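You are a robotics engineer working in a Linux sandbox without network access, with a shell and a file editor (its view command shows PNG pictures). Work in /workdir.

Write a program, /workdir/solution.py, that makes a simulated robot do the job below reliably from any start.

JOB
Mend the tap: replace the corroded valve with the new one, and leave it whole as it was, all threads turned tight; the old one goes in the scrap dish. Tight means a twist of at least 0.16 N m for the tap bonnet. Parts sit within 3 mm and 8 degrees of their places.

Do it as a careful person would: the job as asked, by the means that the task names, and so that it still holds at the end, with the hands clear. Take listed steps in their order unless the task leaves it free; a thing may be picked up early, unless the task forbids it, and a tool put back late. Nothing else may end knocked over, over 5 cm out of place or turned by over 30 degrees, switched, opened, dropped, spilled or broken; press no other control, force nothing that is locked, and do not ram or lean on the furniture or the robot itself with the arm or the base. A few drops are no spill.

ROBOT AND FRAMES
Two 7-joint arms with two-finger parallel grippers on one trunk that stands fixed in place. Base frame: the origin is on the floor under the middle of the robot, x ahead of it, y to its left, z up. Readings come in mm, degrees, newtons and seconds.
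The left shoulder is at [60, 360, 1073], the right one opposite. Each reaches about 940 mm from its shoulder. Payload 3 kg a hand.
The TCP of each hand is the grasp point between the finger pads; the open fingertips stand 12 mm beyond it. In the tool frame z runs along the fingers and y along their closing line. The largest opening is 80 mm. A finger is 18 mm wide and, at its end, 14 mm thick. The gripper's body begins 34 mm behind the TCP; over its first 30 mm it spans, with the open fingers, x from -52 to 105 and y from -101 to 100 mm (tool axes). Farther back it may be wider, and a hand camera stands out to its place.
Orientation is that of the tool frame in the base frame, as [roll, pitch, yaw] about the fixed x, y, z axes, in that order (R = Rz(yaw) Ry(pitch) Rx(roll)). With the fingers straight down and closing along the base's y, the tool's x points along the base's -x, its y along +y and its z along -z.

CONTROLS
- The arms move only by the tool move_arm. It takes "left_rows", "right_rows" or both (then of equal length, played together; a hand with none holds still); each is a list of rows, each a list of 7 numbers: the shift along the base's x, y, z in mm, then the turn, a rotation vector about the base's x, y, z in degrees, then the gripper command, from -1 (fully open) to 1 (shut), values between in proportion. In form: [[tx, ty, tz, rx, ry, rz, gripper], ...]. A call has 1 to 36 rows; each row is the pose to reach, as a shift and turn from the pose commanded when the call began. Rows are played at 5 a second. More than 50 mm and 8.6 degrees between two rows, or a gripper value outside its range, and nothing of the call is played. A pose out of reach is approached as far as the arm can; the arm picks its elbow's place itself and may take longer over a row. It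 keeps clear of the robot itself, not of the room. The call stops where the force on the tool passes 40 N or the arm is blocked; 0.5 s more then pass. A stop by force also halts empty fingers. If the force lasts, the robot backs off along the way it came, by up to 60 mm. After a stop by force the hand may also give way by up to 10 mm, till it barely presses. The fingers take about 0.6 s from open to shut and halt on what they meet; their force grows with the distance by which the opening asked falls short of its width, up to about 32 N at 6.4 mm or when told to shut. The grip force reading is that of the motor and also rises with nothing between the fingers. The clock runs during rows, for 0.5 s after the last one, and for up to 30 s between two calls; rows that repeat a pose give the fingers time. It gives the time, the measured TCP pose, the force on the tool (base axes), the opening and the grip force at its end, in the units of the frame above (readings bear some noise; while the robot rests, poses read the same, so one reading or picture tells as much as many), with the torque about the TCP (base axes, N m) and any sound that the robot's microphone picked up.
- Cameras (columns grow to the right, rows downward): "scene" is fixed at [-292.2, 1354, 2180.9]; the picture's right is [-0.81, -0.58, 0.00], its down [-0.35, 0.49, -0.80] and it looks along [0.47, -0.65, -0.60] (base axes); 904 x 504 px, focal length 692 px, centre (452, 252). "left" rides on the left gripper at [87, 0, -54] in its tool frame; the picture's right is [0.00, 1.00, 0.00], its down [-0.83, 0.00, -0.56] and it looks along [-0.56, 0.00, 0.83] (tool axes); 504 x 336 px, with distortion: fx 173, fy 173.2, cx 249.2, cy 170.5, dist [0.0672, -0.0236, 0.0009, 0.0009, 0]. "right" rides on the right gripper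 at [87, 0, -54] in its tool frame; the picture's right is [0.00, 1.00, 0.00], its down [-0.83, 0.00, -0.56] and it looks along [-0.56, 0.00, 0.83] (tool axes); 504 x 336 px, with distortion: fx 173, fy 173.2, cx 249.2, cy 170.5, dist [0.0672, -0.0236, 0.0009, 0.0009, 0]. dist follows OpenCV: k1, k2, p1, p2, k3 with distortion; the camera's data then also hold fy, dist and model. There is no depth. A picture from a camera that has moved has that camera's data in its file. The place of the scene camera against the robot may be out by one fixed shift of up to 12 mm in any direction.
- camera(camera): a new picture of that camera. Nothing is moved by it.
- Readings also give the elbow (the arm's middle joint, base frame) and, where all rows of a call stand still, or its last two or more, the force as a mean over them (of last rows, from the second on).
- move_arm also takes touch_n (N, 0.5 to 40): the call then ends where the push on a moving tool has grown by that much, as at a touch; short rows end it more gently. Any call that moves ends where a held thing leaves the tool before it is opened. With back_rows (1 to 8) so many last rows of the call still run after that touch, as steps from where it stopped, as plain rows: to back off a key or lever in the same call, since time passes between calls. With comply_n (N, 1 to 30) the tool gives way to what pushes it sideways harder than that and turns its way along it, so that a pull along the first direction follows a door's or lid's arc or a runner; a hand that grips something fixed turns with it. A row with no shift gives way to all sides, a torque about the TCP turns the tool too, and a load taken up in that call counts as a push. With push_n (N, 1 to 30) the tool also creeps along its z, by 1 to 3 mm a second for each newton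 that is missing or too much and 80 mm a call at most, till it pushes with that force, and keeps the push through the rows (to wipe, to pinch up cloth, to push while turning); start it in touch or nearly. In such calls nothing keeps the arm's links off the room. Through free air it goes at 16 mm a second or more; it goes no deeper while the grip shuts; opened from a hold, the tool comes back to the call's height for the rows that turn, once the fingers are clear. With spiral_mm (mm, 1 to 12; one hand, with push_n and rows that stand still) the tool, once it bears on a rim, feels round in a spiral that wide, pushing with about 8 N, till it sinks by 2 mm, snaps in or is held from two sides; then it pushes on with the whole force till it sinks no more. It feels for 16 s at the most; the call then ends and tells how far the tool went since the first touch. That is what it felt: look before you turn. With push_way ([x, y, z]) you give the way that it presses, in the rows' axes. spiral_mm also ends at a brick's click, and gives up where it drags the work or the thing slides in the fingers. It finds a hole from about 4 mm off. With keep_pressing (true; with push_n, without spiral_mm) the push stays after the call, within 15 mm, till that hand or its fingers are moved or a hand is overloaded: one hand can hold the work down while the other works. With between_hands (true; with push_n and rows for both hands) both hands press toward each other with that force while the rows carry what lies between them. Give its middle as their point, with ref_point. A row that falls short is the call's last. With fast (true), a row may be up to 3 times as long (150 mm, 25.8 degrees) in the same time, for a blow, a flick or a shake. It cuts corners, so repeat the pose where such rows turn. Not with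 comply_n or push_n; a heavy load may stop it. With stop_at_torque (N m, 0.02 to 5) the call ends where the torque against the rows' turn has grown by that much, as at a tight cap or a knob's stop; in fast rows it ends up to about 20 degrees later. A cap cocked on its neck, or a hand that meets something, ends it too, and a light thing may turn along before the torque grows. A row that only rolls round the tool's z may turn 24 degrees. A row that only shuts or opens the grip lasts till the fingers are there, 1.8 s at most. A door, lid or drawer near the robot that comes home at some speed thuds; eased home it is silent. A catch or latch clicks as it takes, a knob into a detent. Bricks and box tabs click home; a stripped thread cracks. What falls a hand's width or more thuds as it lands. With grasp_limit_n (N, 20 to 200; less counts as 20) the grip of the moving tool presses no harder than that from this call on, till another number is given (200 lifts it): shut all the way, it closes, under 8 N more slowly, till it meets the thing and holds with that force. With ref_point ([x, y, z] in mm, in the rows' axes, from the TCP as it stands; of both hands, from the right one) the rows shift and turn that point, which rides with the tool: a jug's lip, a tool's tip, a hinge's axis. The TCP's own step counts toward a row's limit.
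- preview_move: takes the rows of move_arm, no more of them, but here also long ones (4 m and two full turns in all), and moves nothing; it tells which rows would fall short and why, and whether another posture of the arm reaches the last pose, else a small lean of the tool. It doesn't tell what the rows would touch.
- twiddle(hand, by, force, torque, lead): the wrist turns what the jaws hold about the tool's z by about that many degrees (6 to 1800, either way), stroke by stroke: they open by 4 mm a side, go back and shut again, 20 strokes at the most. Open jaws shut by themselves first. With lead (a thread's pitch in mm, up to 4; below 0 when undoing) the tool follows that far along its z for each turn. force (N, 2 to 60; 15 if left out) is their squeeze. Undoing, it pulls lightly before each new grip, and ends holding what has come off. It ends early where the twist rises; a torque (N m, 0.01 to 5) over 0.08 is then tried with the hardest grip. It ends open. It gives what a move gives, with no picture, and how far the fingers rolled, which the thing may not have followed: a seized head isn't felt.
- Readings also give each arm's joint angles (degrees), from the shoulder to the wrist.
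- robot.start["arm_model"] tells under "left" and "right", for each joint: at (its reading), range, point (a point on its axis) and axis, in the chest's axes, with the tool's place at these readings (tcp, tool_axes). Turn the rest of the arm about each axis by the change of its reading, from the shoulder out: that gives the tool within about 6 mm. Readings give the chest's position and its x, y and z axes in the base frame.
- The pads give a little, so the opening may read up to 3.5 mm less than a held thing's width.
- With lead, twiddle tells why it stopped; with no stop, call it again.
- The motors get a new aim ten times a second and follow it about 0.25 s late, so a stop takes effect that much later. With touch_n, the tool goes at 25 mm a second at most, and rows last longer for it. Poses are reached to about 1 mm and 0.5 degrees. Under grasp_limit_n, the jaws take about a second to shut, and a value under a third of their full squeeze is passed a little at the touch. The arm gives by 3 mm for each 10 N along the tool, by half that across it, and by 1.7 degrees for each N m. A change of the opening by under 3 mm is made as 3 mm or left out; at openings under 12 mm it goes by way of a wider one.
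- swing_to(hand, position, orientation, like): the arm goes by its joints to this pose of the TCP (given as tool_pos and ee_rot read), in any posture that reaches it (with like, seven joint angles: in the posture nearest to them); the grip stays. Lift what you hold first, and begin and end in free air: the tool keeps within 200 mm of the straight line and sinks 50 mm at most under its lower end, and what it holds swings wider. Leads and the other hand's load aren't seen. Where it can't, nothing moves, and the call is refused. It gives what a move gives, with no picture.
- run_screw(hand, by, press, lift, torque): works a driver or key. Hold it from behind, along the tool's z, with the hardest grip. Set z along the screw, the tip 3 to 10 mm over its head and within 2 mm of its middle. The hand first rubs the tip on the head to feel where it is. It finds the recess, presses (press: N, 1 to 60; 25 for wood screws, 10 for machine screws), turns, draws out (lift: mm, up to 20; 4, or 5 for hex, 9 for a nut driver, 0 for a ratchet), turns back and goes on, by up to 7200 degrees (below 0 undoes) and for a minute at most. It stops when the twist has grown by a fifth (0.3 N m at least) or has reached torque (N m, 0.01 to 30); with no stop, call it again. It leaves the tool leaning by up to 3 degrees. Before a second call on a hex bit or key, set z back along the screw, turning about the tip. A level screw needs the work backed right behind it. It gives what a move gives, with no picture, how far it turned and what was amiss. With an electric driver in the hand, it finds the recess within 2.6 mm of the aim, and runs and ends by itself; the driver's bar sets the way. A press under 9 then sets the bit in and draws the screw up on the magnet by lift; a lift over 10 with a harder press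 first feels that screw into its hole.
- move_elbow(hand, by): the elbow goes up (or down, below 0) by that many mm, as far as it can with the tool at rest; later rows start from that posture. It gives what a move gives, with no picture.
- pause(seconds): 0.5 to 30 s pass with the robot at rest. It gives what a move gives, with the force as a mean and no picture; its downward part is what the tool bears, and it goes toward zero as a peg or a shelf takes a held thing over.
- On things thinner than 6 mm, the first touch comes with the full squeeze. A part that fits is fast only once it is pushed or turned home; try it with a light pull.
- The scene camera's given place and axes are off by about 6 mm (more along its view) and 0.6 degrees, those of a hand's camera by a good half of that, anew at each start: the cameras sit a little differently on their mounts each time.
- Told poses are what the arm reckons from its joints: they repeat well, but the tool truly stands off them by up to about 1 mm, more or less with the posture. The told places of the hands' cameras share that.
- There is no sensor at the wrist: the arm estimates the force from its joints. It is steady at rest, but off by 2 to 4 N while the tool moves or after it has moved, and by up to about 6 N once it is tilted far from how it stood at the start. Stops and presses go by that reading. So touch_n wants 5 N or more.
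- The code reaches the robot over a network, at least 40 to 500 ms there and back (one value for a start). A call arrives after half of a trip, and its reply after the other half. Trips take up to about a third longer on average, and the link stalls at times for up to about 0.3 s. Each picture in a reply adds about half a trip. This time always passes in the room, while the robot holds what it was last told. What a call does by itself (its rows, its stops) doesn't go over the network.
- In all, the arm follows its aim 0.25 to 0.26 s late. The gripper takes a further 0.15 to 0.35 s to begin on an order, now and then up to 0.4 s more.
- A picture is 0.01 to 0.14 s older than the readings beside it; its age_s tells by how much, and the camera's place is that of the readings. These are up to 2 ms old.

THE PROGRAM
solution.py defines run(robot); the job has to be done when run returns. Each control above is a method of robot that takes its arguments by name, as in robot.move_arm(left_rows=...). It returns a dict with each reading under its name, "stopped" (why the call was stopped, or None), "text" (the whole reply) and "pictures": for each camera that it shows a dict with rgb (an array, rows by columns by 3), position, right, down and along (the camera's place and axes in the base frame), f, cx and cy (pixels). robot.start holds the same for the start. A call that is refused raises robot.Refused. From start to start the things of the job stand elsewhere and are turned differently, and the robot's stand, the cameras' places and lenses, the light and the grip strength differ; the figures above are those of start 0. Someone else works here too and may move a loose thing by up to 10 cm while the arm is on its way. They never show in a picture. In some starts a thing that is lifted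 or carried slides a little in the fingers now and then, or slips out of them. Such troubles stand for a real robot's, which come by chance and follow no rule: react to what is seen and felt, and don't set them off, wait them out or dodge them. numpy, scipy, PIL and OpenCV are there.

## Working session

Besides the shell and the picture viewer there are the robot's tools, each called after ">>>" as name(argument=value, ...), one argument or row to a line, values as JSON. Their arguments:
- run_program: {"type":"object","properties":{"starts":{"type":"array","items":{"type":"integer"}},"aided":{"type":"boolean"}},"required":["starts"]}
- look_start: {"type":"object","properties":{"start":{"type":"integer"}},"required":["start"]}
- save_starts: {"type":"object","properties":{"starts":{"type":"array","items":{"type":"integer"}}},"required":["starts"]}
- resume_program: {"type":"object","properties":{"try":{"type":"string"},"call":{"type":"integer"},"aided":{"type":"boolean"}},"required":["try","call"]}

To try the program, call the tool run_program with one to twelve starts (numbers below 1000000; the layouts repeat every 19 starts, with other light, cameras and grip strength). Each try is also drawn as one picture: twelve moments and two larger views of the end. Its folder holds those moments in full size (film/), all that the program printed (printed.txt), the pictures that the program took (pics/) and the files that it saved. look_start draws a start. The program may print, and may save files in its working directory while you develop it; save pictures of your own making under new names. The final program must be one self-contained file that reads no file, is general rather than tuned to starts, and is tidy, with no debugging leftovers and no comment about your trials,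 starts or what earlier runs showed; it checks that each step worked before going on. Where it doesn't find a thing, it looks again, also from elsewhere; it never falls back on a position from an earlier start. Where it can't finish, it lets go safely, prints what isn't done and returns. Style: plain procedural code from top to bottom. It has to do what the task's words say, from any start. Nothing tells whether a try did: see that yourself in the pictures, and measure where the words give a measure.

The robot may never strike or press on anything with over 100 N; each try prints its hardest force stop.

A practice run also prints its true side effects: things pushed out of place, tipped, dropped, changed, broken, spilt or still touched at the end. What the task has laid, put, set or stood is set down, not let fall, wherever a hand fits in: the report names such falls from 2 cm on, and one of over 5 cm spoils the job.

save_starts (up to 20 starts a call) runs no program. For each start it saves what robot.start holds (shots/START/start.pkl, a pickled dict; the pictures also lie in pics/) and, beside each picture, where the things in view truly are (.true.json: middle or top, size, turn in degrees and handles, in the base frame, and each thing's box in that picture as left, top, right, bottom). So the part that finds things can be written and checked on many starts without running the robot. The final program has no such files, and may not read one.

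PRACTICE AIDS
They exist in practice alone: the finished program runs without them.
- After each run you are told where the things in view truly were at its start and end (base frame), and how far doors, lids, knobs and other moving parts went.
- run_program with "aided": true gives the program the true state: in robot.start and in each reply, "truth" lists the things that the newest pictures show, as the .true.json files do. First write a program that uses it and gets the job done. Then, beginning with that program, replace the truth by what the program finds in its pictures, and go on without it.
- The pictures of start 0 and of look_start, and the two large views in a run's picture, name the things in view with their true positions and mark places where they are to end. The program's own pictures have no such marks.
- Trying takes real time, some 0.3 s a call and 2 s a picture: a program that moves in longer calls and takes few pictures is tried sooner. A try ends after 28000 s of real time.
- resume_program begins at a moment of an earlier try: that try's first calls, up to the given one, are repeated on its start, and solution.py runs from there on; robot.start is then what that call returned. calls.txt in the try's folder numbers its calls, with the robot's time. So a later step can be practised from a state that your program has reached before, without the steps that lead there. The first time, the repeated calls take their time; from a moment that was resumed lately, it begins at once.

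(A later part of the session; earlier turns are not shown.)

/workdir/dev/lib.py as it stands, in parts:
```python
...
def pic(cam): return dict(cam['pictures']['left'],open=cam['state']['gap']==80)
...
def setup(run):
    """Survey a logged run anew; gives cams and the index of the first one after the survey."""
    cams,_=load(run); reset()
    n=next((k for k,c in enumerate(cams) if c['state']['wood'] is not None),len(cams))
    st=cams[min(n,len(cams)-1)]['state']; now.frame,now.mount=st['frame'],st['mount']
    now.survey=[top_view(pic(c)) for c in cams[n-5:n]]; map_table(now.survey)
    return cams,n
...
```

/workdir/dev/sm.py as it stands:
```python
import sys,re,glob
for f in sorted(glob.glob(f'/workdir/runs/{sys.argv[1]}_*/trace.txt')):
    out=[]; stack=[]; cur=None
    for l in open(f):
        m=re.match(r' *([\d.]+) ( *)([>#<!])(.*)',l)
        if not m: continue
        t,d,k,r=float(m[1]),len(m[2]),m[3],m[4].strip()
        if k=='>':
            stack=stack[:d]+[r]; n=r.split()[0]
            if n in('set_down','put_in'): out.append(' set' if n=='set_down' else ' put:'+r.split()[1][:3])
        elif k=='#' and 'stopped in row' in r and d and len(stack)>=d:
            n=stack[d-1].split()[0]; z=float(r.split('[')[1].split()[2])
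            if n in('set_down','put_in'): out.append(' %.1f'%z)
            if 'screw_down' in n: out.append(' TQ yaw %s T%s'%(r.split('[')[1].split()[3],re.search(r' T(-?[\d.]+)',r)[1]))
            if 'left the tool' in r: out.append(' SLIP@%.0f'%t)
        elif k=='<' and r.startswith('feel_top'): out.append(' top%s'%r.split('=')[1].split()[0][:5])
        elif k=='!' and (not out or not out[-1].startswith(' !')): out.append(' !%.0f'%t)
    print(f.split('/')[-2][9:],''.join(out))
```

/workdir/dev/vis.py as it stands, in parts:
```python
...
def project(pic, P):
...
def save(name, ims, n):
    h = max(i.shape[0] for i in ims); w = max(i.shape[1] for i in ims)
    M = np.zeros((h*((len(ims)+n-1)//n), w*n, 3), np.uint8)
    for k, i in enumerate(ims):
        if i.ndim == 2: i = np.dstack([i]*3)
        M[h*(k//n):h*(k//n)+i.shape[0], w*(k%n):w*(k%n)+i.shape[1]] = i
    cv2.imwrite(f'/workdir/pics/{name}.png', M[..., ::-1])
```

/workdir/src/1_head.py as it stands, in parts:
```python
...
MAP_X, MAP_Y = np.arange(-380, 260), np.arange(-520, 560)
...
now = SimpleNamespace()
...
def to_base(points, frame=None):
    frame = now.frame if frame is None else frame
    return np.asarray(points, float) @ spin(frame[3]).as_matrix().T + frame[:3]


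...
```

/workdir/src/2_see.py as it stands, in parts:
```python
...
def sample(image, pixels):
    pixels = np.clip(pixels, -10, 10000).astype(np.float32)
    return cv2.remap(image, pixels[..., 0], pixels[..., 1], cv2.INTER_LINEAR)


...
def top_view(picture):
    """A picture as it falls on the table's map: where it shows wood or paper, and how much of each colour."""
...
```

```bash
cd /workdir && python dev/sm.py 035 | cut -c1-260; echo; grep -n -v '^ *[0-9.]* *#[0-9]* \[' runs/035_start212/trace.txt | awk -F: '{ $1=""; print }' | awk '$1>225' | cut -c1-170 | head -90
```

```text
210  set 57.9 top89.70 set 21.5 top101.8 set 41.4 put:new 94.2 top101.8 top19.10 put:gui 92.1 top89.80 put:bon 133.7 top140.0 TQ yaw -91.4 T0.17 TQ yaw -91.5 T0.21 TQ yaw -92.1 T0.27 top133.8
211  set 58.0 top90.00 set 21.7 top102.0 set 41.3 put:new 93.6 top101.8 top18.90 put:gui 99.6 99.6 92.7 top89.90 put:bon 134.0 top140.0 TQ yaw -79.7 T0.09 TQ yaw -91.4 T0.22 TQ yaw -91.4 T0.10 TQ yaw -91.7 T0.31 top133.9
212  set 58.1 top89.70 set 20.7 top102.1 set 41.6 set 40.1 !365
213  set 73.1 top89.80 set 21.4 top101.9 set 41.1 set 33.0 SLIP@363 !363 set 43.4 put:new 94.1 top101.9 top18.90 put:gui 92.4 top89.80 put:bon 133.5 top140.0 TQ yaw -87.8 T0.04 TQ yaw -95.2 T0.08 TQ yaw -96.0 T0.24 TQ yaw -94.4 T0.13 top134.1
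214  set 58.2 top90.00 set 20.9 top101.9 set 41.4 put:new 93.0 top101.9 top18.60 put:gui 92.2 top89.90 put:bon 134.6 top139.9 TQ yaw -91.4 T0.14 TQ yaw -92.7 T0.34 TQ yaw -95.2 T0.27 top134.0
215  set 57.6 top89.80 set 76.4 SLIP@208 !208 set 51.6 SLIP@264 !264 set 18.4 top101.6 set 40.6 put:new 94.3 top101.7 top18.60 set 17.9 top21.80 set 18.2 top18.70 put:gui 93.0 top89.60 put:bon 133.7 top139.8 TQ yaw -91.4 T-0.16 TQ yaw -91.5 T0.06 TQ yaw -92.1 
216  set 58.2 top90.20 set 21.3 top102.0 set 41.4 put:new 93.8 top102.2 top18.90 put:gui 92.6 top90.10 put:bon 134.7 top139.9 TQ yaw -91.6 T0.06 TQ yaw -91.8 T0.10 TQ yaw -91.9 T0.10 top134.0
217  set 58.0 top89.70 set 20.9 top101.9 set 41.2 put:new 112.4 93.5 top102.0 top18.70 put:gui 99.7 99.4 99.6 99.6 92.5 top90.00 put:bon 134.1 top139.9 TQ yaw -91.5 T-0.01 TQ yaw -92.0 T0.13 TQ yaw -92.5 T0.26 top133.9
218  set 58.1 top89.90 set 21.5 top102.0 set 41.5 put:new 93.9 top102.0 top18.80 put:gui 92.5 top89.90 put:bon 134.3 top139.9 TQ yaw -93.7 T0.43 TQ yaw -94.8 T0.34 TQ yaw -94.7 T0.39 top133.8
219  set 58.2 top89.90 set 20.9 top101.9 set 130.6 SLIP@218 !218 top101.9 set 40.6 set 32.6 put:new 127.8 100.7 96.7 !366
220  set 58.4 top89.80 set 20.9 top102.0 set 40.4 put:new 94.1 top101.8 top18.70 put:gui 92.3 top89.80 put:bon 134.7 top140.0 TQ yaw -88.9 T0.13 TQ yaw -91.6 T0.39 TQ yaw -92.8 T0.50 top134.0
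221  set 58.2 top90.10 set 21.2 top101.9 set 41.3 set 32.7 put:new 93.7 top102.0 top19.20 put:gui 98.9 99.0 92.0 top90.10 put:bon 134.5 top140.0 TQ yaw -91.9 T0.22 TQ yaw -92.1 T0.22 TQ yaw -92.5 T0.25 top134.2

  226.2    > look_over [30.8 -270.8] 150 15
  226.2     < choose list160 arr 80 = (0 74.00) (0.0s)
  229.5     #148 CAM9 
  229.5    < look_over  = view (0.1s)
  229.5    < find scrap dish (view) False = (0.95 [31.3 -271.4 11.0 89.8 0.0]) (0.0s)
  229.5    > look_over [31.3 -271.4] 150 -55
  229.5     < choose list160 arr 80 = (0 62.83) (0.0s)
  233.9     #152 CAM10 
  233.9    < look_over  = view (0.1s)
  233.9    < find scrap dish (view) False = (0.96 [30.5 -271.5 11.0 89.9 0.0]) (0.1s)
  233.9    < find scrap dish (view view) False = (0.95 [31.2 -271.3 11.0 89.7 0.0]) (0.2s)
  233.9   < locate  = [31.2 -271.3 11.0 89.7 0.0] (1.3s)
  233.9   > locate corroded valve
  233.9    > look_over [30.8 -270.8] 119.00 15
  233.9     < choose list160 arr 80 = (0 69.16) (0.0s)
  238.6     #156 CAM11 
  238.6    < look_over  = view (0.1s)
  238.6    < find corroded valve (view) False = (0.86 [35.3 -269.6 11.0 15.0 97.0]) (0.1s)
  238.6    > look_over [35.3 -269.6] 107.97 -55
  238.6     < choose list160 arr 80 = (0 46.94) (0.0s)
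  243.1     #160 CAM12 
  243.1    < look_over  = view (0.1s)
  243.1    < find corroded valve (view) False = (0.88 [35.1 -277.9 11.0 302.0 97.0]) (0.1s)
  243.1    < find corroded valve (view view) False = (0.79 [30.3 -270.9 26.0 0.0 0.0]) (0.2s)
  243.1   < locate  = [30.3 -270.9 26.0 0.0 0.0] (1.3s)
  243.1 > attempt fit new valve
  243.1  > fit new valve
  243.1   > fetch new valve
  243.1    > locate new valve
  243.1     > look_over [71.2 23.9] 119.00 15
  243.1      < choose list160 arr 80 = (0 20.85) (0.0s)
  248.6      #165 CAM13 
  248.6     < look_over  = view (0.1s)
  248.6     < find new valve (view) False = (0.83 [70.7 24.0 22.0 0.0 0.0]) (0.1s)
  248.6     > look_over [70.7 24.0] 119.00 -55
  248.6      < choose list160 arr 80 = (40 22.78) (0.0s)
  252.7      #169 CAM14 
  252.7     < look_over  = view (0.1s)
  252.7     < find new valve (view) False = (0.92 [71.6 24.1 22.0 0.0 0.0]) (0.1s)
  252.7     < find new valve (view view) False = (0.87 [71.7 24.0 22.0 0.0 0.0]) (0.2s)
  252.7    < locate  = [71.7 24.0 22.0 0.0 0.0] (1.0s)
  252.7    < choose list38 [8.5 6.5 7.8 5.8 7.2 5.2 6.5 4.5 5.8 4.2] 30 (new valve) = (21 -33.89) (0.0s)
  252.7    > pick_up new valve
  252.7     < choose list3456 list3456 list3456 (new valve) = (2352 7.85) (0.6s)
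  252.7     > shut_at (71.72 24.01 40.00 15 0.00) 30.00
  264.3     < shut_at  = 8.30 (0.0s)
  264.3     > comes_loose 
  265.7     < comes_loose  = True (0.0s)
  265.7    > put_aside 0
  265.7     < choose list2520 arr 70 (new valve) = (126 25.00) (1.8s)
  265.7     > set_down [-145.0 -35.0 40.0 0.0 0.0]
  276.8      > let_go new valve
  278.9    > locate new valve
  280.3     > look_over [-145.0 -35.0] 119.00 15
  280.3      < choose list160 arr 80 = (10 104.33) (0.0s)
  283.8      #191 CAM15 
  283.8     < look_over  = view (0.1s)
  283.8     < find new valve (view) False = (0.49 [-148.5 -36.7 22.0 0.0 0.0]) (0.1s)
  283.8     > look_over [-145.0 -35.0] 190 -90
  283.8      < choose list160 arr 80 = (0 100.00) (0.0s)
  288.0      #196 CAM16 
  288.0     < look_over  = view (0.1s)
  288.0     < find new valve (view) False = (0.77 [-144.7 -34.6 22.0 0.0 0.0]) (0.0s)
  288.0     > look_over [-144.7 -34.6] 119.00 -55
  288.0      < choose list160 arr 80 = (10 74.00) (0.0s)
  291.9      #200 CAM17 
  291.9     < look_over  = view (0.1s)
  291.9     < find new valve (view) False = (0.85 [-144.9 -35.4 22.0 0.0 0.0]) (0.0s)
  291.9     > look_over [-144.9 -35.4] 119.00 60
  291.9      < choose list160 arr 80 = (12 92.13) (0.0s)
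  297.2      #204 CAM18 
  297.2     < look_over  = view (0.1s)
  297.2     < find new valve (view) False = (0.53 [-146.5 -36.3 22.0 0.0 0.0]) (0.0s)
  297.2     > look_over [-145.0 -35.0] 190 0
  297.2      < choose list160 arr 80 = (0 111.00) (0.0s)
  301.0      #209 CAM19 
  301.0     < look_over  = view (0.1s)
  301.0     < find new valve (view) False = (0.30 [-151.4 -35.8 22.0 0.0 0.0]) (0.0s)
  301.0     > look_over [-145.0 -35.0] 190 60
  301.0      < choose list160 arr 80 = (2 100.00) (0.0s)
  303.6      #213 CAM20 
  303.6     < look_over  = view (0.1s)
  303.6     < find new valve (view) False = (0.39 [-149.3 -38.0 22.0 0.0 0.0]) (0.1s)
  303.6     > look_over [-100.0 -100.0] 190 0
  303.6      < choose list160 arr 80 = (0 100.00) (0.0s)
  306.5      #217 CAM21 
  306.5     < look_over  = view (0.1s)
  306.5     < find new valve (view) False = (0.77 [-145.3 -35.1 22.0 0.0 0.0]) (0.0s)
  306.5     > look_over [-145.3 -35.1] 119.00 -20
  306.5      < choose list160 arr 80 = (10 93.34) (0.0s)
```

```bash
cd /workdir && awk '$1>275' runs/035_start219/trace.txt | cut -c1-150 | head -120
```

```text
 276.9     #177 [32.5 -267.9 118.6 -54.9 -0.2] e[-0.5 -0.0 -0.4] g79.7 F[-0.4 0.6 -0.8] T0.01  
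 278.2     #178 [32.7 -268.1 107.9 -54.7 -0.2] e[-0.3 -0.2 -0.1] g79.7 F[0.1 0.7 0.3] T-0.07  
 278.2     #179 CAM12 
 278.2    < look_over  = view (0.1s)
 278.2    < find corroded valve (view) False = (0.88 [33.2 -277.7 11.0 302.5 97.0]) (0.1s)
 278.2    < find corroded valve (view view) False = (0.79 [27.3 -269.0 26.0 0.0 0.0]) (0.1s)
 278.2   < locate  = [27.3 -269.0 26.0 0.0 0.0] (0.8s)
 278.2 > attempt fit new valve
 278.2  > fit new valve
 278.2   > fetch new valve
 278.2    > locate new valve
 278.2     > look_over [52.7 -176.0] 119.00 15
 278.2      < choose list160 arr 80 = (0 41.51) (0.0s)
 279.9      #181 [32.6 -268.0 117.7 -54.7 -0.2] e[-0.4 -0.1 -1.3] g79.7 F[-0.2 0.5 -0.3] T0.00  
 282.4      #182 [53.0 -175.9 119.3 15.2 0.0] e[0.3 0.1 0.3] g79.7 F[-0.3 1.1 0.5] T-0.02  
 283.5      #183 [52.7 -175.9 118.9 15.0 0.0] e[0.0 0.1 -0.1] g79.7 F[-0.3 1.2 0.9] T0.04  
 283.5      #184 CAM13 
 283.5     < look_over  = view (0.1s)
 283.5     < find new valve (view) False = (0.90 [52.1 -176.3 22.0 0.0 0.0]) (0.1s)
 283.5     > look_over [52.1 -176.3] 119.00 -55
 283.5      < choose list160 arr 80 = (0 28.48) (0.0s)
 287.0      #186 [52.6 -175.6 118.4 -54.9 -0.2] e[0.5 0.6 -0.6] g79.7 F[0.6 1.7 -1.7] T0.00  
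 288.1      #187 [52.4 -176.1 118.9 -54.7 -0.1] e[0.3 0.1 -0.1] g79.7 F[0.9 1.8 -1.5] T-0.03  
 288.1      #188 CAM14 
 288.1     < look_over  = view (0.1s)
 288.1     < find new valve (view) False = (0.89 [51.6 -174.6 22.0 0.0 0.0]) (0.1s)
 288.1     < find new valve (view view) False = (0.87 [52.0 -176.0 22.0 0.0 0.0]) (0.1s)
 288.1    < locate  = [52.0 -176.0 22.0 0.0 0.0] (0.9s)
 288.1    < choose list38 [8.5 6.5 7.8 5.8 7.2 5.2 6.5 4.5 5.8 4.2] 30 (new valve) = (30 -3.51) (0.0s)
 288.1    > pick_up new valve
 288.1     < choose list3456 list3456 list3456 (new valve) = (0 11.48) (0.4s)
 288.1     > shut_at (51.99 -176.00 33.00 0 0.00) 30.00
 291.4      #191 [52.5 -176.0 118.9 -55.0 -0.1] e[0.4 0.2 -0.1] g29.8 F[0.8 2.0 -1.4] T-0.02  
 293.5      #192 [52.1 -176.1 118.9 0.2 0.1] e[0.1 -0.1 -0.1] g29.8 F[1.1 1.2 -0.6] T-0.02  
 294.6      #193 [52.0 -176.0 68.2 -0.0 0.2] e[-0.0 -0.0 0.2] g29.8 F[0.7 1.0 0.4] T-0.07  
 297.0      #194 [52.0 -175.9 32.9 -0.0 0.1] e[-0.0 0.1 -0.1] g29.8 F[0.8 0.3 0.0] T-0.01  
 297.9      #195 [51.9 -175.9 32.9 -0.0 0.1] e[-0.1 0.1 -0.1] g29.8 F[0.8 0.3 0.0] T0.00  
 299.2      #196 [51.9 -175.9 32.7 -0.0 0.1] e[-0.1 0.1 -0.3] g8.1 F[0.9 0.3 0.0] T0.00  
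 299.2     < shut_at  = 8.60 (0.0s)
 299.2     > comes_loose 
 300.6      #197 [51.8 -176.0 41.0 -0.0 0.1] e[-0.2 -0.0 0.0] g8.1 F[0.4 0.6 -0.7] T-0.19  
 300.6     < comes_loose  = True (0.0s)
 300.6    > put_aside 0
 300.6     < choose list2520 arr 70 (new valve) = (906 17.32) (2.6s)
 300.6     > set_down [-70.0 -185.0 33.0 0.0 0.0]
 304.3      #199 [51.6 -175.9 48.9 -0.0 0.1] e[-0.4 0.1 -0.1] g8.1 F[0.4 1.2 -0.9] T-0.04  
 305.9      #200 [-70.7 -185.4 67.9 0.1 0.2] e[-0.7 -0.4 -0.1] g8.1 F[0.8 0.9 -1.4] T0.02  
 309.8      #201 [-70.7 -185.1 32.6 0.1 0.2] e g8.1 F[0.9 1.5 -0.2] T0.05 stopped in row 16 (left hand): the force on the tool changed stopped in row 
 309.8      > let_go new valve
 311.1       #202 [-70.7 -185.1 32.6 0.1 0.1] e[-0.7 -0.1 0.0] g30.1 F[1.0 1.6 -0.4] T0.05  
 311.9       #203 [-70.3 -184.7 61.9 0.1 0.1] e[-0.3 0.3 -0.7] g30.1 F[0.4 0.9 -1.8] T0.01  
 311.9    > locate new valve
 313.6     #204 [-70.2 -185.0 62.3 0.1 0.2] e[-0.2 0.0 -0.3] g79.7 F[0.6 0.7 -1.3] T-0.01  
 313.6     > look_over [-70.0 -185.0] 119.00 15
 313.6      < choose list160 arr 80 = (0 63.28) (0.0s)
 314.9      #206 [-70.2 -184.7 118.3 0.1 0.2] e[-0.2 0.3 -0.7] g79.7 F[0.7 1.6 0.1] T0.02  
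 315.8      #207 [-70.1 -184.9 118.7 15.1 0.1] e[-0.1 0.1 -0.3] g79.7 F[0.2 1.4 -0.4] T-0.16  
 316.8      #208 [-70.1 -184.9 118.6 14.9 0.1] e[-0.1 0.1 -0.4] g79.7 F[0.2 1.4 -0.4] T-0.16  
 316.8      #209 CAM15 
 316.8     < look_over  = view (0.1s)
 316.8     < find new valve (view) False = (0.89 [-71.5 -184.8 22.0 0.0 0.0]) (0.1s)
 316.8     > look_over [-71.5 -184.8] 119.00 -55
 316.8      < choose list160 arr 80 = (0 66.48) (0.0s)
 320.1      #211 [-71.6 -185.1 118.9 -55.0 0.0] e[-0.1 -0.2 -0.1] g79.7 F[1.1 1.4 -0.2] T-0.05  
 321.1      #212 [-71.7 -185.3 119.0 -54.8 0.1] e[-0.2 -0.4 0.0] g79.7 F[1.0 1.3 -0.2] T-0.06  
 321.1      #213 CAM16 
 321.1     < look_over  = view (0.1s)
 321.1     < find new valve (view) False = (0.93 [-70.7 -183.3 22.0 0.0 0.0]) (0.0s)
 321.1     < find new valve (view view) False = (0.88 [-70.3 -184.5 22.0 0.0 0.0]) (0.1s)
 321.1    < locate  = [-70.3 -184.5 22.0 0.0 0.0] (0.8s)
 321.1    < choose list38 [8.5 6.5 7.8 5.8 7.2 5.2 6.5 4.5 5.8 4.2] 30 (new valve) = (18 16.81) (0.0s)
 321.1    > centre new valve (-70.34 -184.49 36 -135.00 0) (-70.34 -184.49 36 -45.00 0)
 321.1     > grip new valve (-70.34 -184.49 36 -135.00 0) 8
 321.1      > shut_at (-70.34 -184.49 36 -135.00 0) 30
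 323.6       #215 [-71.6 -185.3 119.0 -54.8 -0.0] e[-0.1 -0.4 0.0] g29.8 F[1.2 1.3 -0.3] T-0.05  
 326.3       #216 [-70.8 -184.7 119.5 -135.0 -0.1] e[-0.5 -0.2 0.5] g29.8 F[0.5 1.9 -1.0] T-0.10  
 327.4       #217 [-70.3 -185.2 71.3 -134.7 0.0] e[0.0 -0.7 0.3] g29.8 F[-0.9 0.8 -0.8] T0.05  
 330.0       #218 [-70.6 -185.4 36.2 -134.8 0.0] e[-0.3 -0.9 0.2] g29.8 F[0.3 1.7 -0.1] T0.10  
 330.9       #219 [-70.5 -185.4 36.3 -134.7 0.0] e[-0.2 -0.9 0.3] g29.8 F[0.3 1.7 0.0] T0.11  
 332.1       #220 [-70.5 -185.4 36.2 -134.7 0.0] e[-0.2 -0.9 0.2] g8.1 F[0.2 1.6 0.0] T0.11  
 332.1      < shut_at  = 8.60 (0.0s)
 332.1     > grip new valve (-70.34 -184.49 36 -45.00 0) 8
 332.1      > shut_at (-70.34 -184.49 36 -45.00 0) 30
 333.4       #221 [-70.6 -185.4 36.3 -134.7 0.0] e[-0.3 -0.9 0.3] g30.1 F[0.2 1.6 0.0] T0.12  
 335.3       #222 [-70.7 -184.5 35.5 -44.9 -0.0] e[-0.4 0.0 -0.5] g30.1 F[1.1 0.7 -0.7] T-0.08  
 336.7       #223 [-70.4 -184.3 35.7 -45.0 0.1] e[-0.1 0.2 -0.3] g8.1 F[1.3 0.9 -0.8] T-0.06  
 336.7      < shut_at  = 8.60 (0.0s)
 337.6   #224 [-70.6 -184.1 51.5 -45.0 0.0] e[-0.3 0.4 -0.4] g9.0 F[0.8 0.9 -1.4] T-0.12  
 340.1   #225 [-60.2 -0.7 129.2 -0.1 0.1] e[-0.2 -0.7 0.2] g7.4 F[0.7 1.2 -1.5] T0.04  
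 341.3   #226 [0.2 0.4 129.1 -0.2 0.0] e[0.2 0.4 0.1] g7.4 F[-0.1 -0.1 -1.0] T0.01  
 341.3   > put_in new valve
 342.2    #227 [0.2 0.1 133.1 -0.2 0.1] e[0.2 0.1 0.1] g7.4 F[-0.2 -0.4 -1.5] T-0.06  
 343.5    #228 [0.1 0.1 133.1 -0.2 0.1] e[0.1 0.1 0.1] g7.4 F[-0.2 -0.4 -1.3] T-0.06  
 345.4    #229 [0.8 0.3 127.8 -0.2 0.1] e g7.4 F[-0.1 0.2 -1.6] T-0.01 stopped in row 6 (left hand): the force on the tool changed  stopped in row 6 (
 346.2    #230 [0.5 -0.0 132.4 -0.2 0.1] e[0.5 -0.0 0.6] g7.4 F[0.2 -0.4 -1.7] T-0.10  
 347.7    #231 [-0.9 -0.4 131.9 -0.2 0.1] e[0.3 -0.4 0.1] g7.4 F[0.0 0.0 -1.9] T-0.11  
 352.2    #232 [-1.4 -0.2 100.7 -0.2 0.1] e g7.4 F[0.7 1.6 -0.6] T0.13 stopped in row 19 (left hand): the force on the tool changed stopped in row 19 
 353.1    #233 [-1.7 -0.1 104.7 -0.2 0.1] e[-0.5 -0.1 0.0] g7.4 F[0.6 1.3 -0.7] T0.04  
 354.6    #234 [0.8 -0.1 104.6 -0.2 0.1] e[-0.4 -0.1 -0.1] g7.4 F[0.6 0.9 -0.6] T0.07  
 356.7    #235 [1.7 -0.2 96.7 -0.2 0.1] e g7.4 F[0.4 1.3 -1.4] T0.07 stopped in row 7 (left hand): the force on the tool changed  stopped in row 7 (le
 356.7    > let_go new valve
 358.0     #236 [0.8 -1.0 97.1 -0.2 0.1] e[-0.4 -1.0 0.4] g29.4 F[0.5 1.2 -1.0] T0.07  
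 358.9     #237 [1.3 0.6 126.7 -0.2 0.1] e[0.1 0.6 0.0] g29.4 F[0.9 1.3 -0.2] T0.03  
 358.9   > over_seat new valve
 358.9    > feel_top [0.0 0.0 0.0 0.0 0.0] 124 96 0
 359.7     #238 [-0.6 -0.7 141.7 -0.2 0.1] e[-0.6 -0.7 0.7] g29.4 F[1.0 1.2 -0.4] T0.05  
 361.0     #239 [-0.5 -0.8 141.8 0.3 0.1] e[-0.5 -0.8 0.8] g0.0 F[1.2 1.2 -0.1] T0.08  
 364.5     #240 [-0.5 -0.2 108.2 0.3 0.1] e[-0.5 -0.2 0.2] g0.0 F[1.0 1.8 -0.1] T0.12  
 365.5     #241 [-0.3 -0.3 116.9 0.3 0.2] e[-0.3 -0.3 0.9] g0.0 F[0.9 1.6 -0.1] T0.06  
 365.5  ! fit Mishap('the new valve is not on the tap')
 365.5  > draw_back 30
 366.8   #242 [-0.2 -0.3 116.4 0.3 0.1] e[-0.2 -0.3 0.4] g22.0 F[1.3 1.4 -0.5] T0.05  
 368.2   #243 [-0.4 0.1 146.1 0.3 0.1] e[-0.4 0.1 0.1] g22.0 F[1.1 1.7 -1.0] T0.07  
 368.2  > fit new valve
 368.2   > over_seat new valve
 368.2    > feel_top [0.0 0.0 0.0 0.0 0.0] 124 96 0
 369.1     #244 [-0.4 -0.1 141.5 0.3 0.1] e[-0.4 -0.1 0.5] g22.0 F[1.3 1.4 -0.2] T0.10  
 370.2     #245 [-0.4 -0.1 141.6 0.3 0.1] e[-0.4 -0.1 0.6] g0.0 F[1.4 1.4 -0.2] T0.09  
 373.7     #246 [-0.2 -0.0 108.3 0.3 0.1] e[-0.2 -0.0 0.3] g0.0 F[1.0 1.6 -0.6] T0.06  
 374.6     #247 [-0.1 -0.2 116.2 0.3 0.1] e[-0.1 -0.2 0.2] g0.0 F[0.6 1.5 -1.4] T-0.07  
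```

```bash
cd /workdir/dev && cat lib.py | head -70; cat v1.py; cat v2.py
```

```text
import sys,glob,json,pickle,time
from vis import save, logpics, start
exec(''.join(open(f).read() for f in sorted(glob.glob('/workdir/src/[0-9]_*.py'))))
NAME={'tap bonnet':BONNET,'guide bush':BUSH,'new valve':NEW_VALVE,'corroded valve':OLD_VALVE,'scrap dish':DISH}
def reset():
    now.frame=np.array([0,0,740,0.]); now.mount=np.zeros(6); now.wood=None; now.neutral=None; now.floor=np.zeros((len(MAP_X),len(MAP_Y)),bool); now.stack=134; now.held=None
    for t in THINGS: t.place=None
def load(run):
    L=pickle.load(open(f'/workdir/runs/{run}/log.pkl','rb'))
    return [r for t,r in L if t=='cam'],L[-1][1]
def pic(cam): return dict(cam['pictures']['left'],open=cam['state']['gap']==80)
def truth_of(cam,name):
    for t in cam.get('truth') or []:
        if t['name']==name and 'centre' in t: return t
def true_place(t):
    return np.r_[from_base(t['centre']),t['yaw']-now.frame[3]+90*(t['name']=='tap bonnet'),t['tilt']]
def setup(run):
    """Survey a logged run anew; gives cams and the index of the first one after the survey."""
    cams,_=load(run); reset()
    n=next((k for k,c in enumerate(cams) if c['state']['wood'] is not None),len(cams))
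    st=cams[min(n,len(cams)-1)]['state']; now.frame,now.mount=st['frame'],st['mount']
    now.survey=[top_view(pic(c)) for c in cams[n-5:n]]; map_table(now.survey)
    return cams,n
def set_truth(cams,k):
    now.stack=cams[k]['state']['stack']
    for name,thing in NAME.items():
        ts=[t for c in cams[:k+1] for t in [truth_of(c,name)] if t]
        thing.place=true_place(ts[-1]) if ts and ts[-1]['centre'][2]<780 else None
def colours(v): return (np.clip(np.dstack([v.brass+v.white,v.green+v.white,v.grey])+v.wood[...,None]*.2,0,1)*255*v.seen[...,None]).astype(np.uint8)
from lib import *
run=sys.argv[1]; cams,n=setup(run); ims=[]
x0,y0=map(float,sys.argv[2].split(','))
for k in map(int,sys.argv[3].split(',')):
    p=pic(cams[k]); z=float(sys.argv[4]) if len(sys.argv)>4 else 10
    x,y,zz=np.broadcast_arrays(x0+np.arange(70,-70,-.3)[:,None],y0+np.arange(70,-70,-.3),z)
    im=np.ascontiguousarray(sample(p['rgb'],project(p,to_base(np.stack([x,y,zz],-1))))); cv2.drawMarker(im,(233,233),(255,0,0),0,10,1); ims.append(im)
save('a',ims,3)
from lib import *
run=sys.argv[1]; cams,n=setup(run); ims=[]
x0,y0=map(int,sys.argv[2].split(','))
for k in map(int,sys.argv[3].split(',')):
    p=pic(cams[k]); v=top_view(p)
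    x, y, z = np.broadcast_arrays(MAP_X[:, None], MAP_Y, 0)
    im=sample(p['rgb'],project(p,to_base(np.stack([x,y,z],-1))))
    w=np.s_[x0-90-MAP_X[0]:x0+90-MAP_X[0],y0-90-MAP_Y[0]:y0+90-MAP_Y[0]]
    for a in (im,(np.dstack([v.white,v.grey,v.black])*255).astype(np.uint8)):
        ims.append(cv2.resize(a[w][::-1,::-1],None,fx=2,fy=2))
save('a',ims,4)
```

```bash
cd /workdir && awk '$1>306' runs/035_start212/trace.txt | grep -E 'find|CAM|look_over \[' | cut -c1-110 | awk '{printf "%s%s",$0,(/find/?"\n":" |")}' | sed 's/  */ /g'; echo; awk '$1>374' runs/035_start219/trace.txt | grep -E 'find|CAM|look_over \[' | cut -c1-110 | awk '{printf "%s%s",$0,(/find/?"\n":" |")}' | sed 's/  */ /g'
```

```text
 306.5 #217 CAM21 | 306.5 < find new valve (view) False = (0.77 [-145.3 -35.1 22.0 0.0 0.0]) (0.0s)
 306.5 > look_over [-145.3 -35.1] 119.00 -20 | 310.1 #221 CAM22 | 310.1 < find new valve (view) False = (0.52 [-149.2 -34.1 22.0 0.0 0.0]) (0.0s)
 310.1 > look_over [-100.0 100.0] 190 0 | 314.7 #226 CAM23 | 314.7 < find new valve (view) False = (0.29 [-144.2 -33.9 22.0 0.0 0.0]) (0.0s)
 314.7 > look_over [40.0 0.0] 190 -90 | 320.1 #230 CAM24 | 320.1 < find new valve (view) False = (0.91 [-144.7 -35.4 22.0 0.0 0.0]) (0.1s)
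 320.1 > look_over [-144.7 -35.4] 119.00 -100 | 324.4 #234 CAM25 | 324.4 < find new valve (view) False = (0.69 [-143.7 -35.4 22.0 0.0 0.0]) (0.0s)
 324.4 > look_over [-143.7 -35.4] 119.00 15 | 330.0 #238 CAM26 | 330.0 < find new valve (view) False = (0.47 [-150.0 -37.3 22.0 0.0 0.0]) (0.0s)
 330.0 > look_over [40.0 -60.0] 190 45 | 334.1 #243 CAM27 | 334.1 < find new valve (view) False = (0.92 [-144.7 -35.1 22.0 0.0 0.0]) (0.1s)
 334.1 > look_over [-144.7 -35.1] 119.00 -55 | 339.3 #247 CAM28 | 339.3 < find new valve (view) False = (0.83 [-145.0 -35.5 22.0 0.0 0.0]) (0.0s)
 339.3 > look_over [-145.0 -35.5] 119.00 60 | 344.6 #251 CAM29 | 344.6 < find new valve (view) False = (0.49 [-147.5 -37.2 22.0 0.0 0.0]) (0.0s)
 344.6 > look_over [-60.0 -280.0] 190 -20 | 349.1 #256 CAM30 | 349.1 < find new valve (view) False = (0.16 [-136.2 -273.0 22.0 0.0 0.0]) (0.0s)
 349.1 > look_over [-60.0 260.0] 190 0 | 355.6 #261 CAM31 | 355.6 < find new valve (view) False = (0.90 [-144.3 -34.4 22.0 0.0 0.0]) (0.1s)
 355.6 > look_over [-144.3 -34.4] 119.00 -20 | 360.7 #265 CAM32 | 360.7 < find new valve (view) False = (0.52 [-148.3 -34.7 22.0 0.0 0.0]) (0.0s)
 360.7 > look_over [-180.0 0.0] 190 0 | 365.2 #270 CAM33 | 365.2 < find new valve (view) False = (0 None) (0.0s)

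 376.2 > look_over [0.0 0.0] 190 -90 | 380.2 #253 CAM17 | 380.2 < find new valve (view) True = (0.47 [-25.0 -1.1 22.0 0.0 0.0]) (0.2s)
 380.2 > look_over [0.0 0.0] 190 0 | 383.6 #257 CAM18 | 383.6 < find new valve (view) True = (0.29 [-22.2 0.9 22.2 184.2 13.8]) (0.2s)
 383.6 > look_over [0.0 0.0] 190 60 | 386.9 #261 CAM19 | 386.9 < find new valve (view) True = (0.36 [-22.1 5.4 22.0 0.0 0.0]) (0.2s)
 386.9 > look_over [-100.0 -100.0] 190 0 | 390.9 #265 CAM20 | 390.9 < find new valve (view) True = (0 None) (0.0s)
 390.9 > look_over [-100.0 100.0] 190 0 | 394.3 #269 CAM21 | 394.3 < find new valve (view) True = (0.18 [-22.7 3.4 18.4 146.9 40.9]) (0.2s)
 394.3 > look_over [40.0 0.0] 190 -90 | 399.2 #273 CAM22 | 399.2 < find new valve (view) True = (0.17 [-32.0 -12.6 15.6 51.6 32.2]) (0.2s)
 399.2 > look_over [40.0 -60.0] 190 45 | 405.2 #277 CAM23 | 405.2 < find new valve (view) True = (0.32 [-22.8 5.6 22.0 0.0 0.0]) (0.2s)
 405.2 > look_over [-60.0 -280.0] 190 -20 | 409.4 #281 CAM24 | 409.4 < find new valve (view) True = (0 None) (0.0s)
 409.4 > look_over [-60.0 260.0] 190 0 | 414.5 #285 CAM25 | 414.5 < find new valve (view) True = (0 None) (0.0s)
 414.5 > look_over [-180.0 0.0] 190 0 | 418.3 #289 CAM26 | 418.3 < find new valve (view) True = (0 None) (0.0s)
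```

```bash
cd /workdir/dev && cat > v3.py <<'E'
from lib import *
run=sys.argv[1]; cams,n=setup(run); ims=[]
x0,y0=map(int,sys.argv[2].split(','))
for k in map(int,sys.argv[3].split(',')):
    p=pic(cams[k]); v=top_view(p)
    x, y, z = np.broadcast_arrays(MAP_X[:, None], MAP_Y, 0)
    im=sample(p['rgb'],project(p,to_base(np.stack([x,y,z],-1))))
    w=np.s_[x0-90-MAP_X[0]:x0+90-MAP_X[0],y0-90-MAP_Y[0]:y0+90-MAP_Y[0]]
    for a in (im,(np.dstack([v.brass,v.brass*.7,now.floor*.6])*255).astype(np.uint8)):
        ims.append(cv2.resize(a[w][::-1,::-1],None,fx=2,fy=2))
save('a',ims,4)
E
python v3.py 035_start212 -145,-35 15,17,18,19,22,24; cp a.png b.png 2>/dev/null || ls *.png /workdir/dev/*/*.png | head; python v3.py 035_start219 -20,0 17,18,19,21,23,20; grep -n "def save" -A8 vis.py
```

```text
ends.png
29:def save(name, ims, n):
30-    h = max(i.shape[0] for i in ims); w = max(i.shape[1] for i in ims)
31-    M = np.zeros((h*((len(ims)+n-1)//n), w*n, 3), np.uint8)
32-    for k, i in enumerate(ims):
33-        if i.ndim == 2: i = np.dstack([i]*3)
34-        M[h*(k//n):h*(k//n)+i.shape[0], w*(k%n):w*(k%n)+i.shape[1]] = i
35-    cv2.imwrite(f'/workdir/pics/{name}.png', M[..., ::-1])ls: cannot access '/workdir/dev/*/*.png': No such file or directory
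```

```bash
cd /workdir/dev && cp ../pics/a.png ../pics/b.png && python v3.py 035_start212 -145,-35 15,17,18,19,22,24
```

```text
(no output)
```

View /workdir/pics/a.png

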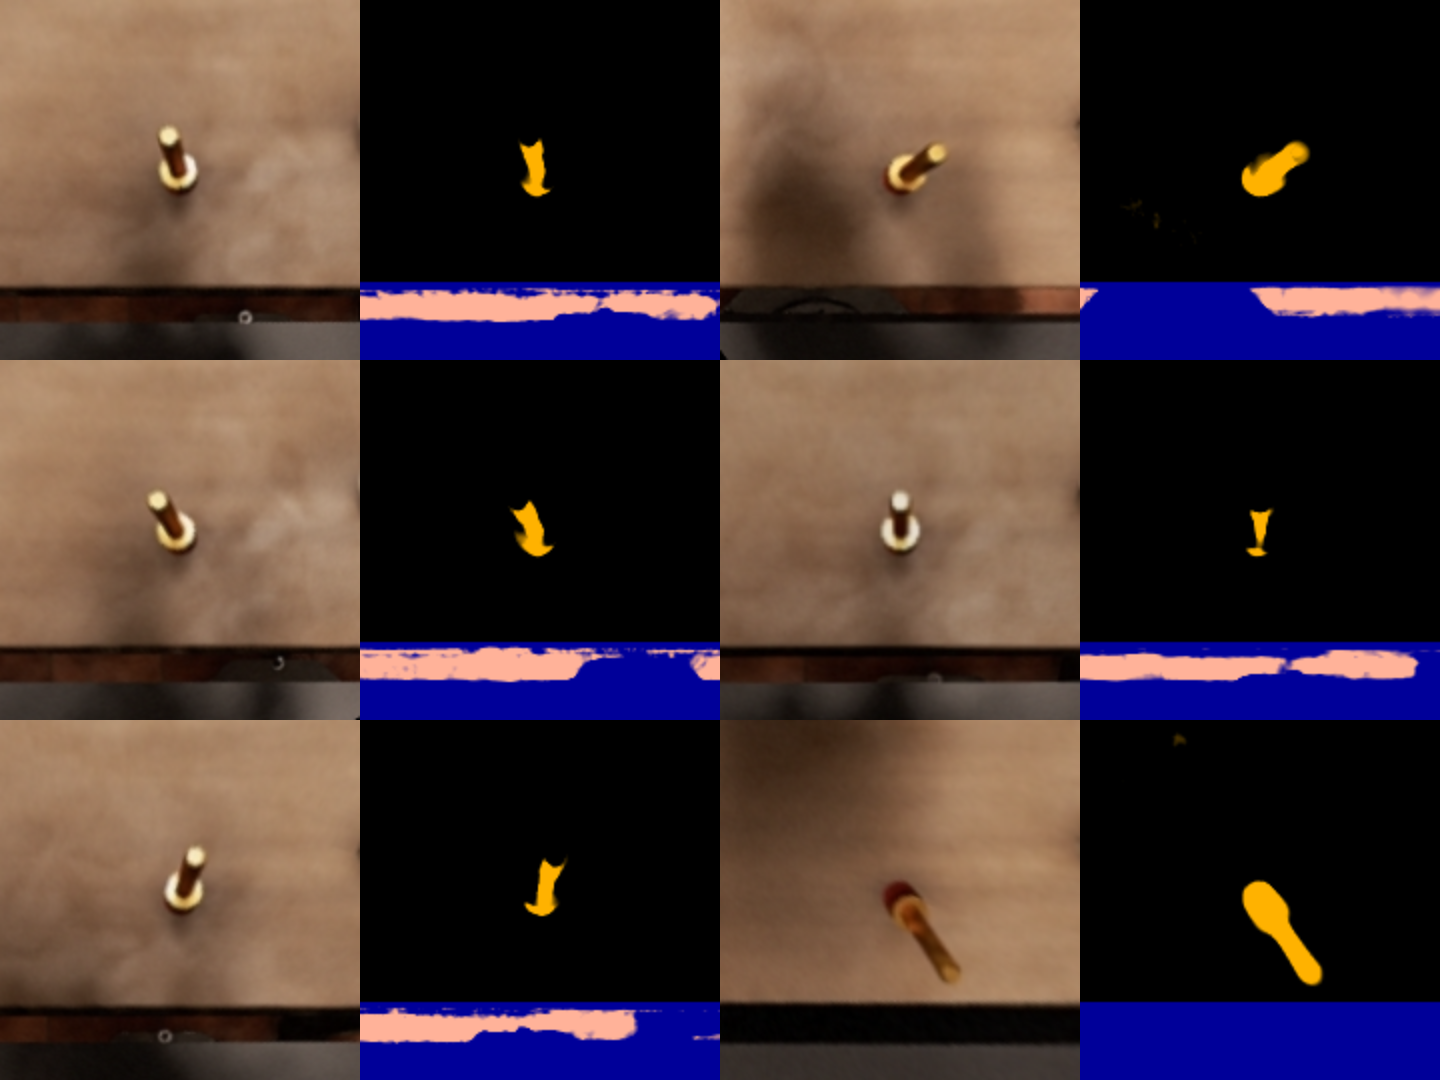

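View /workdir/pics/b.png

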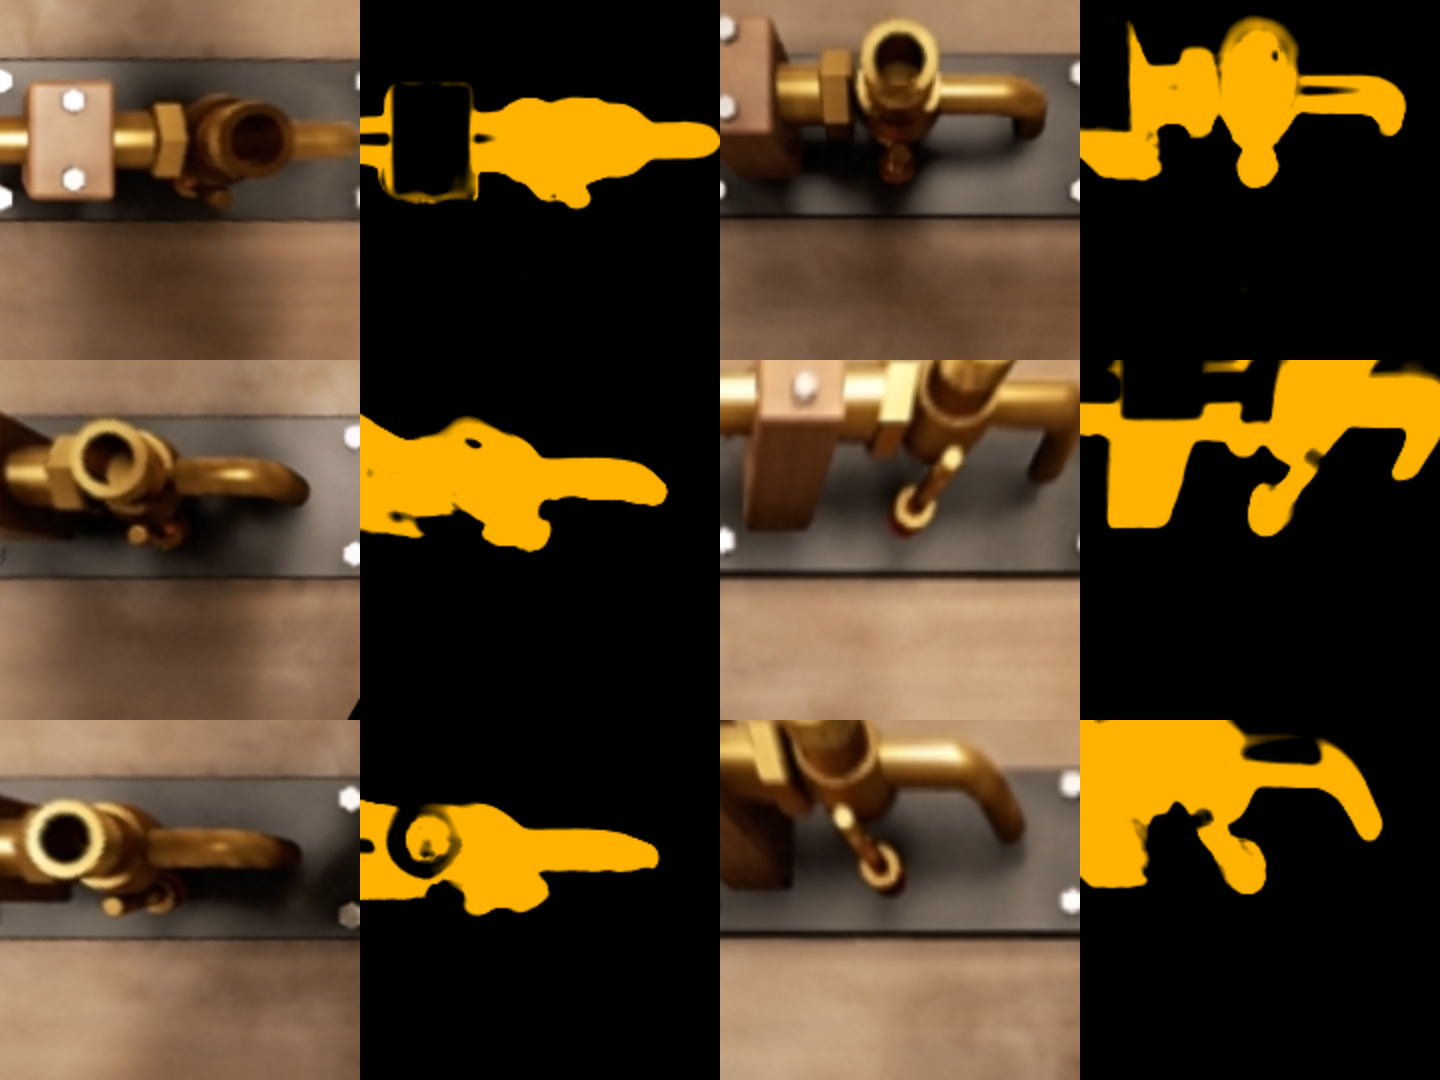

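```bash
cd /workdir && cat > dev/pi.py <<'E'
import re,glob,sys,collections
rows=collections.defaultdict(list)
for f in sorted(glob.glob('/workdir/runs/*/trace.txt')):
    L=open(f).read().split('\n')
    if int(f.split('/')[-2][:3])<int(sys.argv[1]): continue
    for i,l in enumerate(L):
        m=re.match(r' *([\d.]+) ( *)> put_in (.*)',l)
        if not m: continue
        d=len(m[2]); seq=[]; gaps=[]
        for k in L[i-1:i-12:-1]:
            g=re.search(r'\] (?:e\S*(?: \S+ \S+\])?) g([\d.]+)',k)
            if '< shut_at' in k: gaps.append('%.1f'%(float(k.split('=')[1].split()[0])-.5)); break
            if g: gaps.append(g[1])
        top=None
        for j,k in enumerate(L[i+1:]):
            mm=re.match(r' *([\d.]+) ( *)([>#<!])(.*)',k)
            if not mm: continue
            if mm[3]=='!' : seq.append('!'); break
            if mm[3]=='>' and 'let_go' in k:
                t=next((x for x in L[i+1+j:] if '< feel_top' in x),'= ? ')
                nxt=next((x for x in L[i+1+j:] if '< feel_top' in x or ' ! ' in x),'')
                seq.append('-> '+(t.split('=')[1].split()[0][:5] if t==nxt else 'LOST')); break
            if 'stopped in row' in k: seq.append(k.split('[')[1].split()[2]+'/g'+re.search(r' g([\d.]+)',k)[1])
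        rows[m[3]].append((f.split('/')[-2],gaps[::-1],seq))
nom={'new valve':94,'guide bush':92.5,'bonnet':134}
for name,rs in rows.items():
    odd=[r for r in rs if len(r[2])!=2 or r[2][0]=='!' or abs(float(r[2][0].split('/')[0])-nom[name])>1.5 or 'LOST' in r[2][-1] or (r[1] and max(map(float,r[1]))-min(map(float,r[1]))>0.65)]
    print('==',name,len(rs),len(odd))
    if name in sys.argv[2:]:
        for r in odd: print(r[0].replace('_start','_'),' '.join(r[1]),'|',' '.join(r[2]))
E
python dev/pi.py 15 "new valve" | cut -c1-170
```

```text
== new valve 119 39
019_0 79.9 79.9 34.0 34.0 34.0 8.1 34.4 34.4 8.1 | 94.1/g8.1 -> 101.9
019_3 79.7 79.7 34.1 34.1 34.1 8.1 34.1 34.1 8.1 | 93.4/g8.1 -> 102.0
019_4 80.0 80.0 33.9 33.9 33.9 8.1 34.2 34.2 8.1 | 94.2/g8.1 -> 101.9
020_101 80.2 80.2 33.4 33.4 33.4 8.4 34.2 34.2 8.4 | 112.5/g8.4 113.4/g8.4 93.4/g8.4 -> 102.0
020_103 80.0 80.0 33.8 33.8 33.8 8.2 34.2 34.2 8.2 | 93.9/g8.2 -> 101.5
020_104 79.9 79.9 34.0 34.0 34.0 8.2 34.3 34.3 8.2 | 93.2/g8.2 -> 101.7
020_105 80.1 80.1 33.8 33.8 33.8 8.3 34.3 34.3 8.3 | 94.0/g8.3 -> 101.7
020_106 79.7 79.7 34.3 34.3 34.3 8.2 34.2 34.2 8.2 | 93.6/g8.1 -> 101.4
020_107 79.5 79.5 34.3 34.3 34.3 8.2 34.3 34.3 8.2 | 93.7/g8.2 -> 101.8
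020_108 80.0 80.0 33.9 33.9 33.9 8.2 34.3 34.3 8.2 | 94.1/g8.2 -> 102.0
020_109 79.4 79.4 34.5 34.5 34.5 8.4 34.3 34.3 8.4 | 93.6/g8.4 -> 102.0
020_110 79.8 79.8 33.6 33.6 33.6 8.0 34.3 34.3 8.0 | 93.8/g8.0 -> 101.7
020_111 79.6 79.6 34.4 34.4 34.4 8.3 34.4 34.4 8.3 | 93.7/g8.3 -> 102.0
020_112 79.4 79.4 33.9 33.9 33.9 8.0 34.3 34.3 8.0 | 94.2/g8.0 -> 102.0
022_114 8.1 | 107.8/g0.0 !
022_117 8.3 | 128.0/g0.0 !
022_117 8.3 | 106.9/g0.0 !
022_120 8.3 | 111.1/g8.3 113.7/g8.3 93.6/g8.3 -> 101.8
022_123 8.3 | 127.6/g0.0 !
024_2 8.2 8.2 8.2 | 113.1/g8.2 94.0/g8.2 -> 101.7
024_4 8.1 8.1 8.1 | 96.9/g8.1 -> 101.9
025_2 8.0 8.0 8.0 | 112.0/g8.0 93.1/g8.0 -> 101.9
025_3 8.1 8.1 8.1 | 112.5/g8.1 93.3/g8.1 -> 102.2
025_4 8.1 8.1 8.1 | 113.1/g8.1 93.7/g8.1 -> 101.9
026_10 8.4 8.4 8.4 | 113.1/g8.4 113.6/g8.4 93.5/g8.4 -> 102.2
027_2 8.2 8.2 8.2 | 113.2/g8.2 113.2/g8.2 113.2/g8.2 113.2/g8.2 113.2/g8.2 113.2/g8.2 113.2/g8.2 !
027_2 8.2 8.2 8.2 | 113.2/g8.2 113.1/g8.2 113.2/g8.2 113.2/g8.2 113.2/g8.2 113.2/g8.2 113.1/g8.2 !
027_2 8.0 8.0 8.0 | 113.4/g8.0 113.6/g8.0 113.6/g8.0 113.6/g8.0 113.7/g8.0 113.6/g8.0 113.9/g8.0 !
027_2 8.0 8.0 8.0 | 113.9/g8.0 113.8/g8.0 114.0/g8.0 113.9/g8.0 113.9/g8.0 113.8/g8.0 113.9/g8.0 !
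027_2 8.0 8.0 8.0 | 113.5/g8.0 113.6/g8.0 113.4/g8.0 113.5/g8.0 113.4/g8.0 113.5/g8.0 113.4/g8.0 !
027_2 8.0 8.0 8.0 | 113.4/g8.0 113.6/g8.0 113.2/g8.0 113.4/g8.0 113.3/g8.0 113.5/g8.0 113.3/g8.0 !
027_2 8.0 8.0 8.0 | 113.4/g8.0 113.2/g8.0 113.4/g8.0 113.5/g8.0 113.5/g8.0 113.5/g8.0 113.4/g8.0 !
027_2 8.0 8.0 8.0 | 113.2/g8.0 113.2/g8.0 113.3/g8.0 113.1/g8.0 113.0/g8.0 113.2/g8.0 113.2/g8.0 !
027_2 8.0 8.0 8.0 | 113.4/g8.0 113.4/g8.0 113.6/g8.0 113.5/g8.0 113.3/g8.0 113.4/g8.0 113.2/g8.0 !
031_15 8.2 8.2 8.2 8.2 | 112.7/g8.2 94.2/g8.2 -> 101.6
032_7 8.2 8.2 8.2 8.2 | 112.6/g8.2 93.6/g8.2 -> 102.0
032_9 8.1 7.4 7.4 7.4 | 128.4/g7.4 128.7/g7.4 128.2/g7.4 128.6/g7.4 128.5/g7.4 128.5/g7.4 128.3/g7.4 !
035_217 7.9 7.9 7.9 7.9 | 112.4/g7.9 93.5/g7.9 -> 102.0
035_219 8.1 9.0 7.4 7.4 | 127.8/g7.4 100.7/g7.4 96.7/g7.4 -> LOST
== guide bush 92 33
== bonnet 89 20
```

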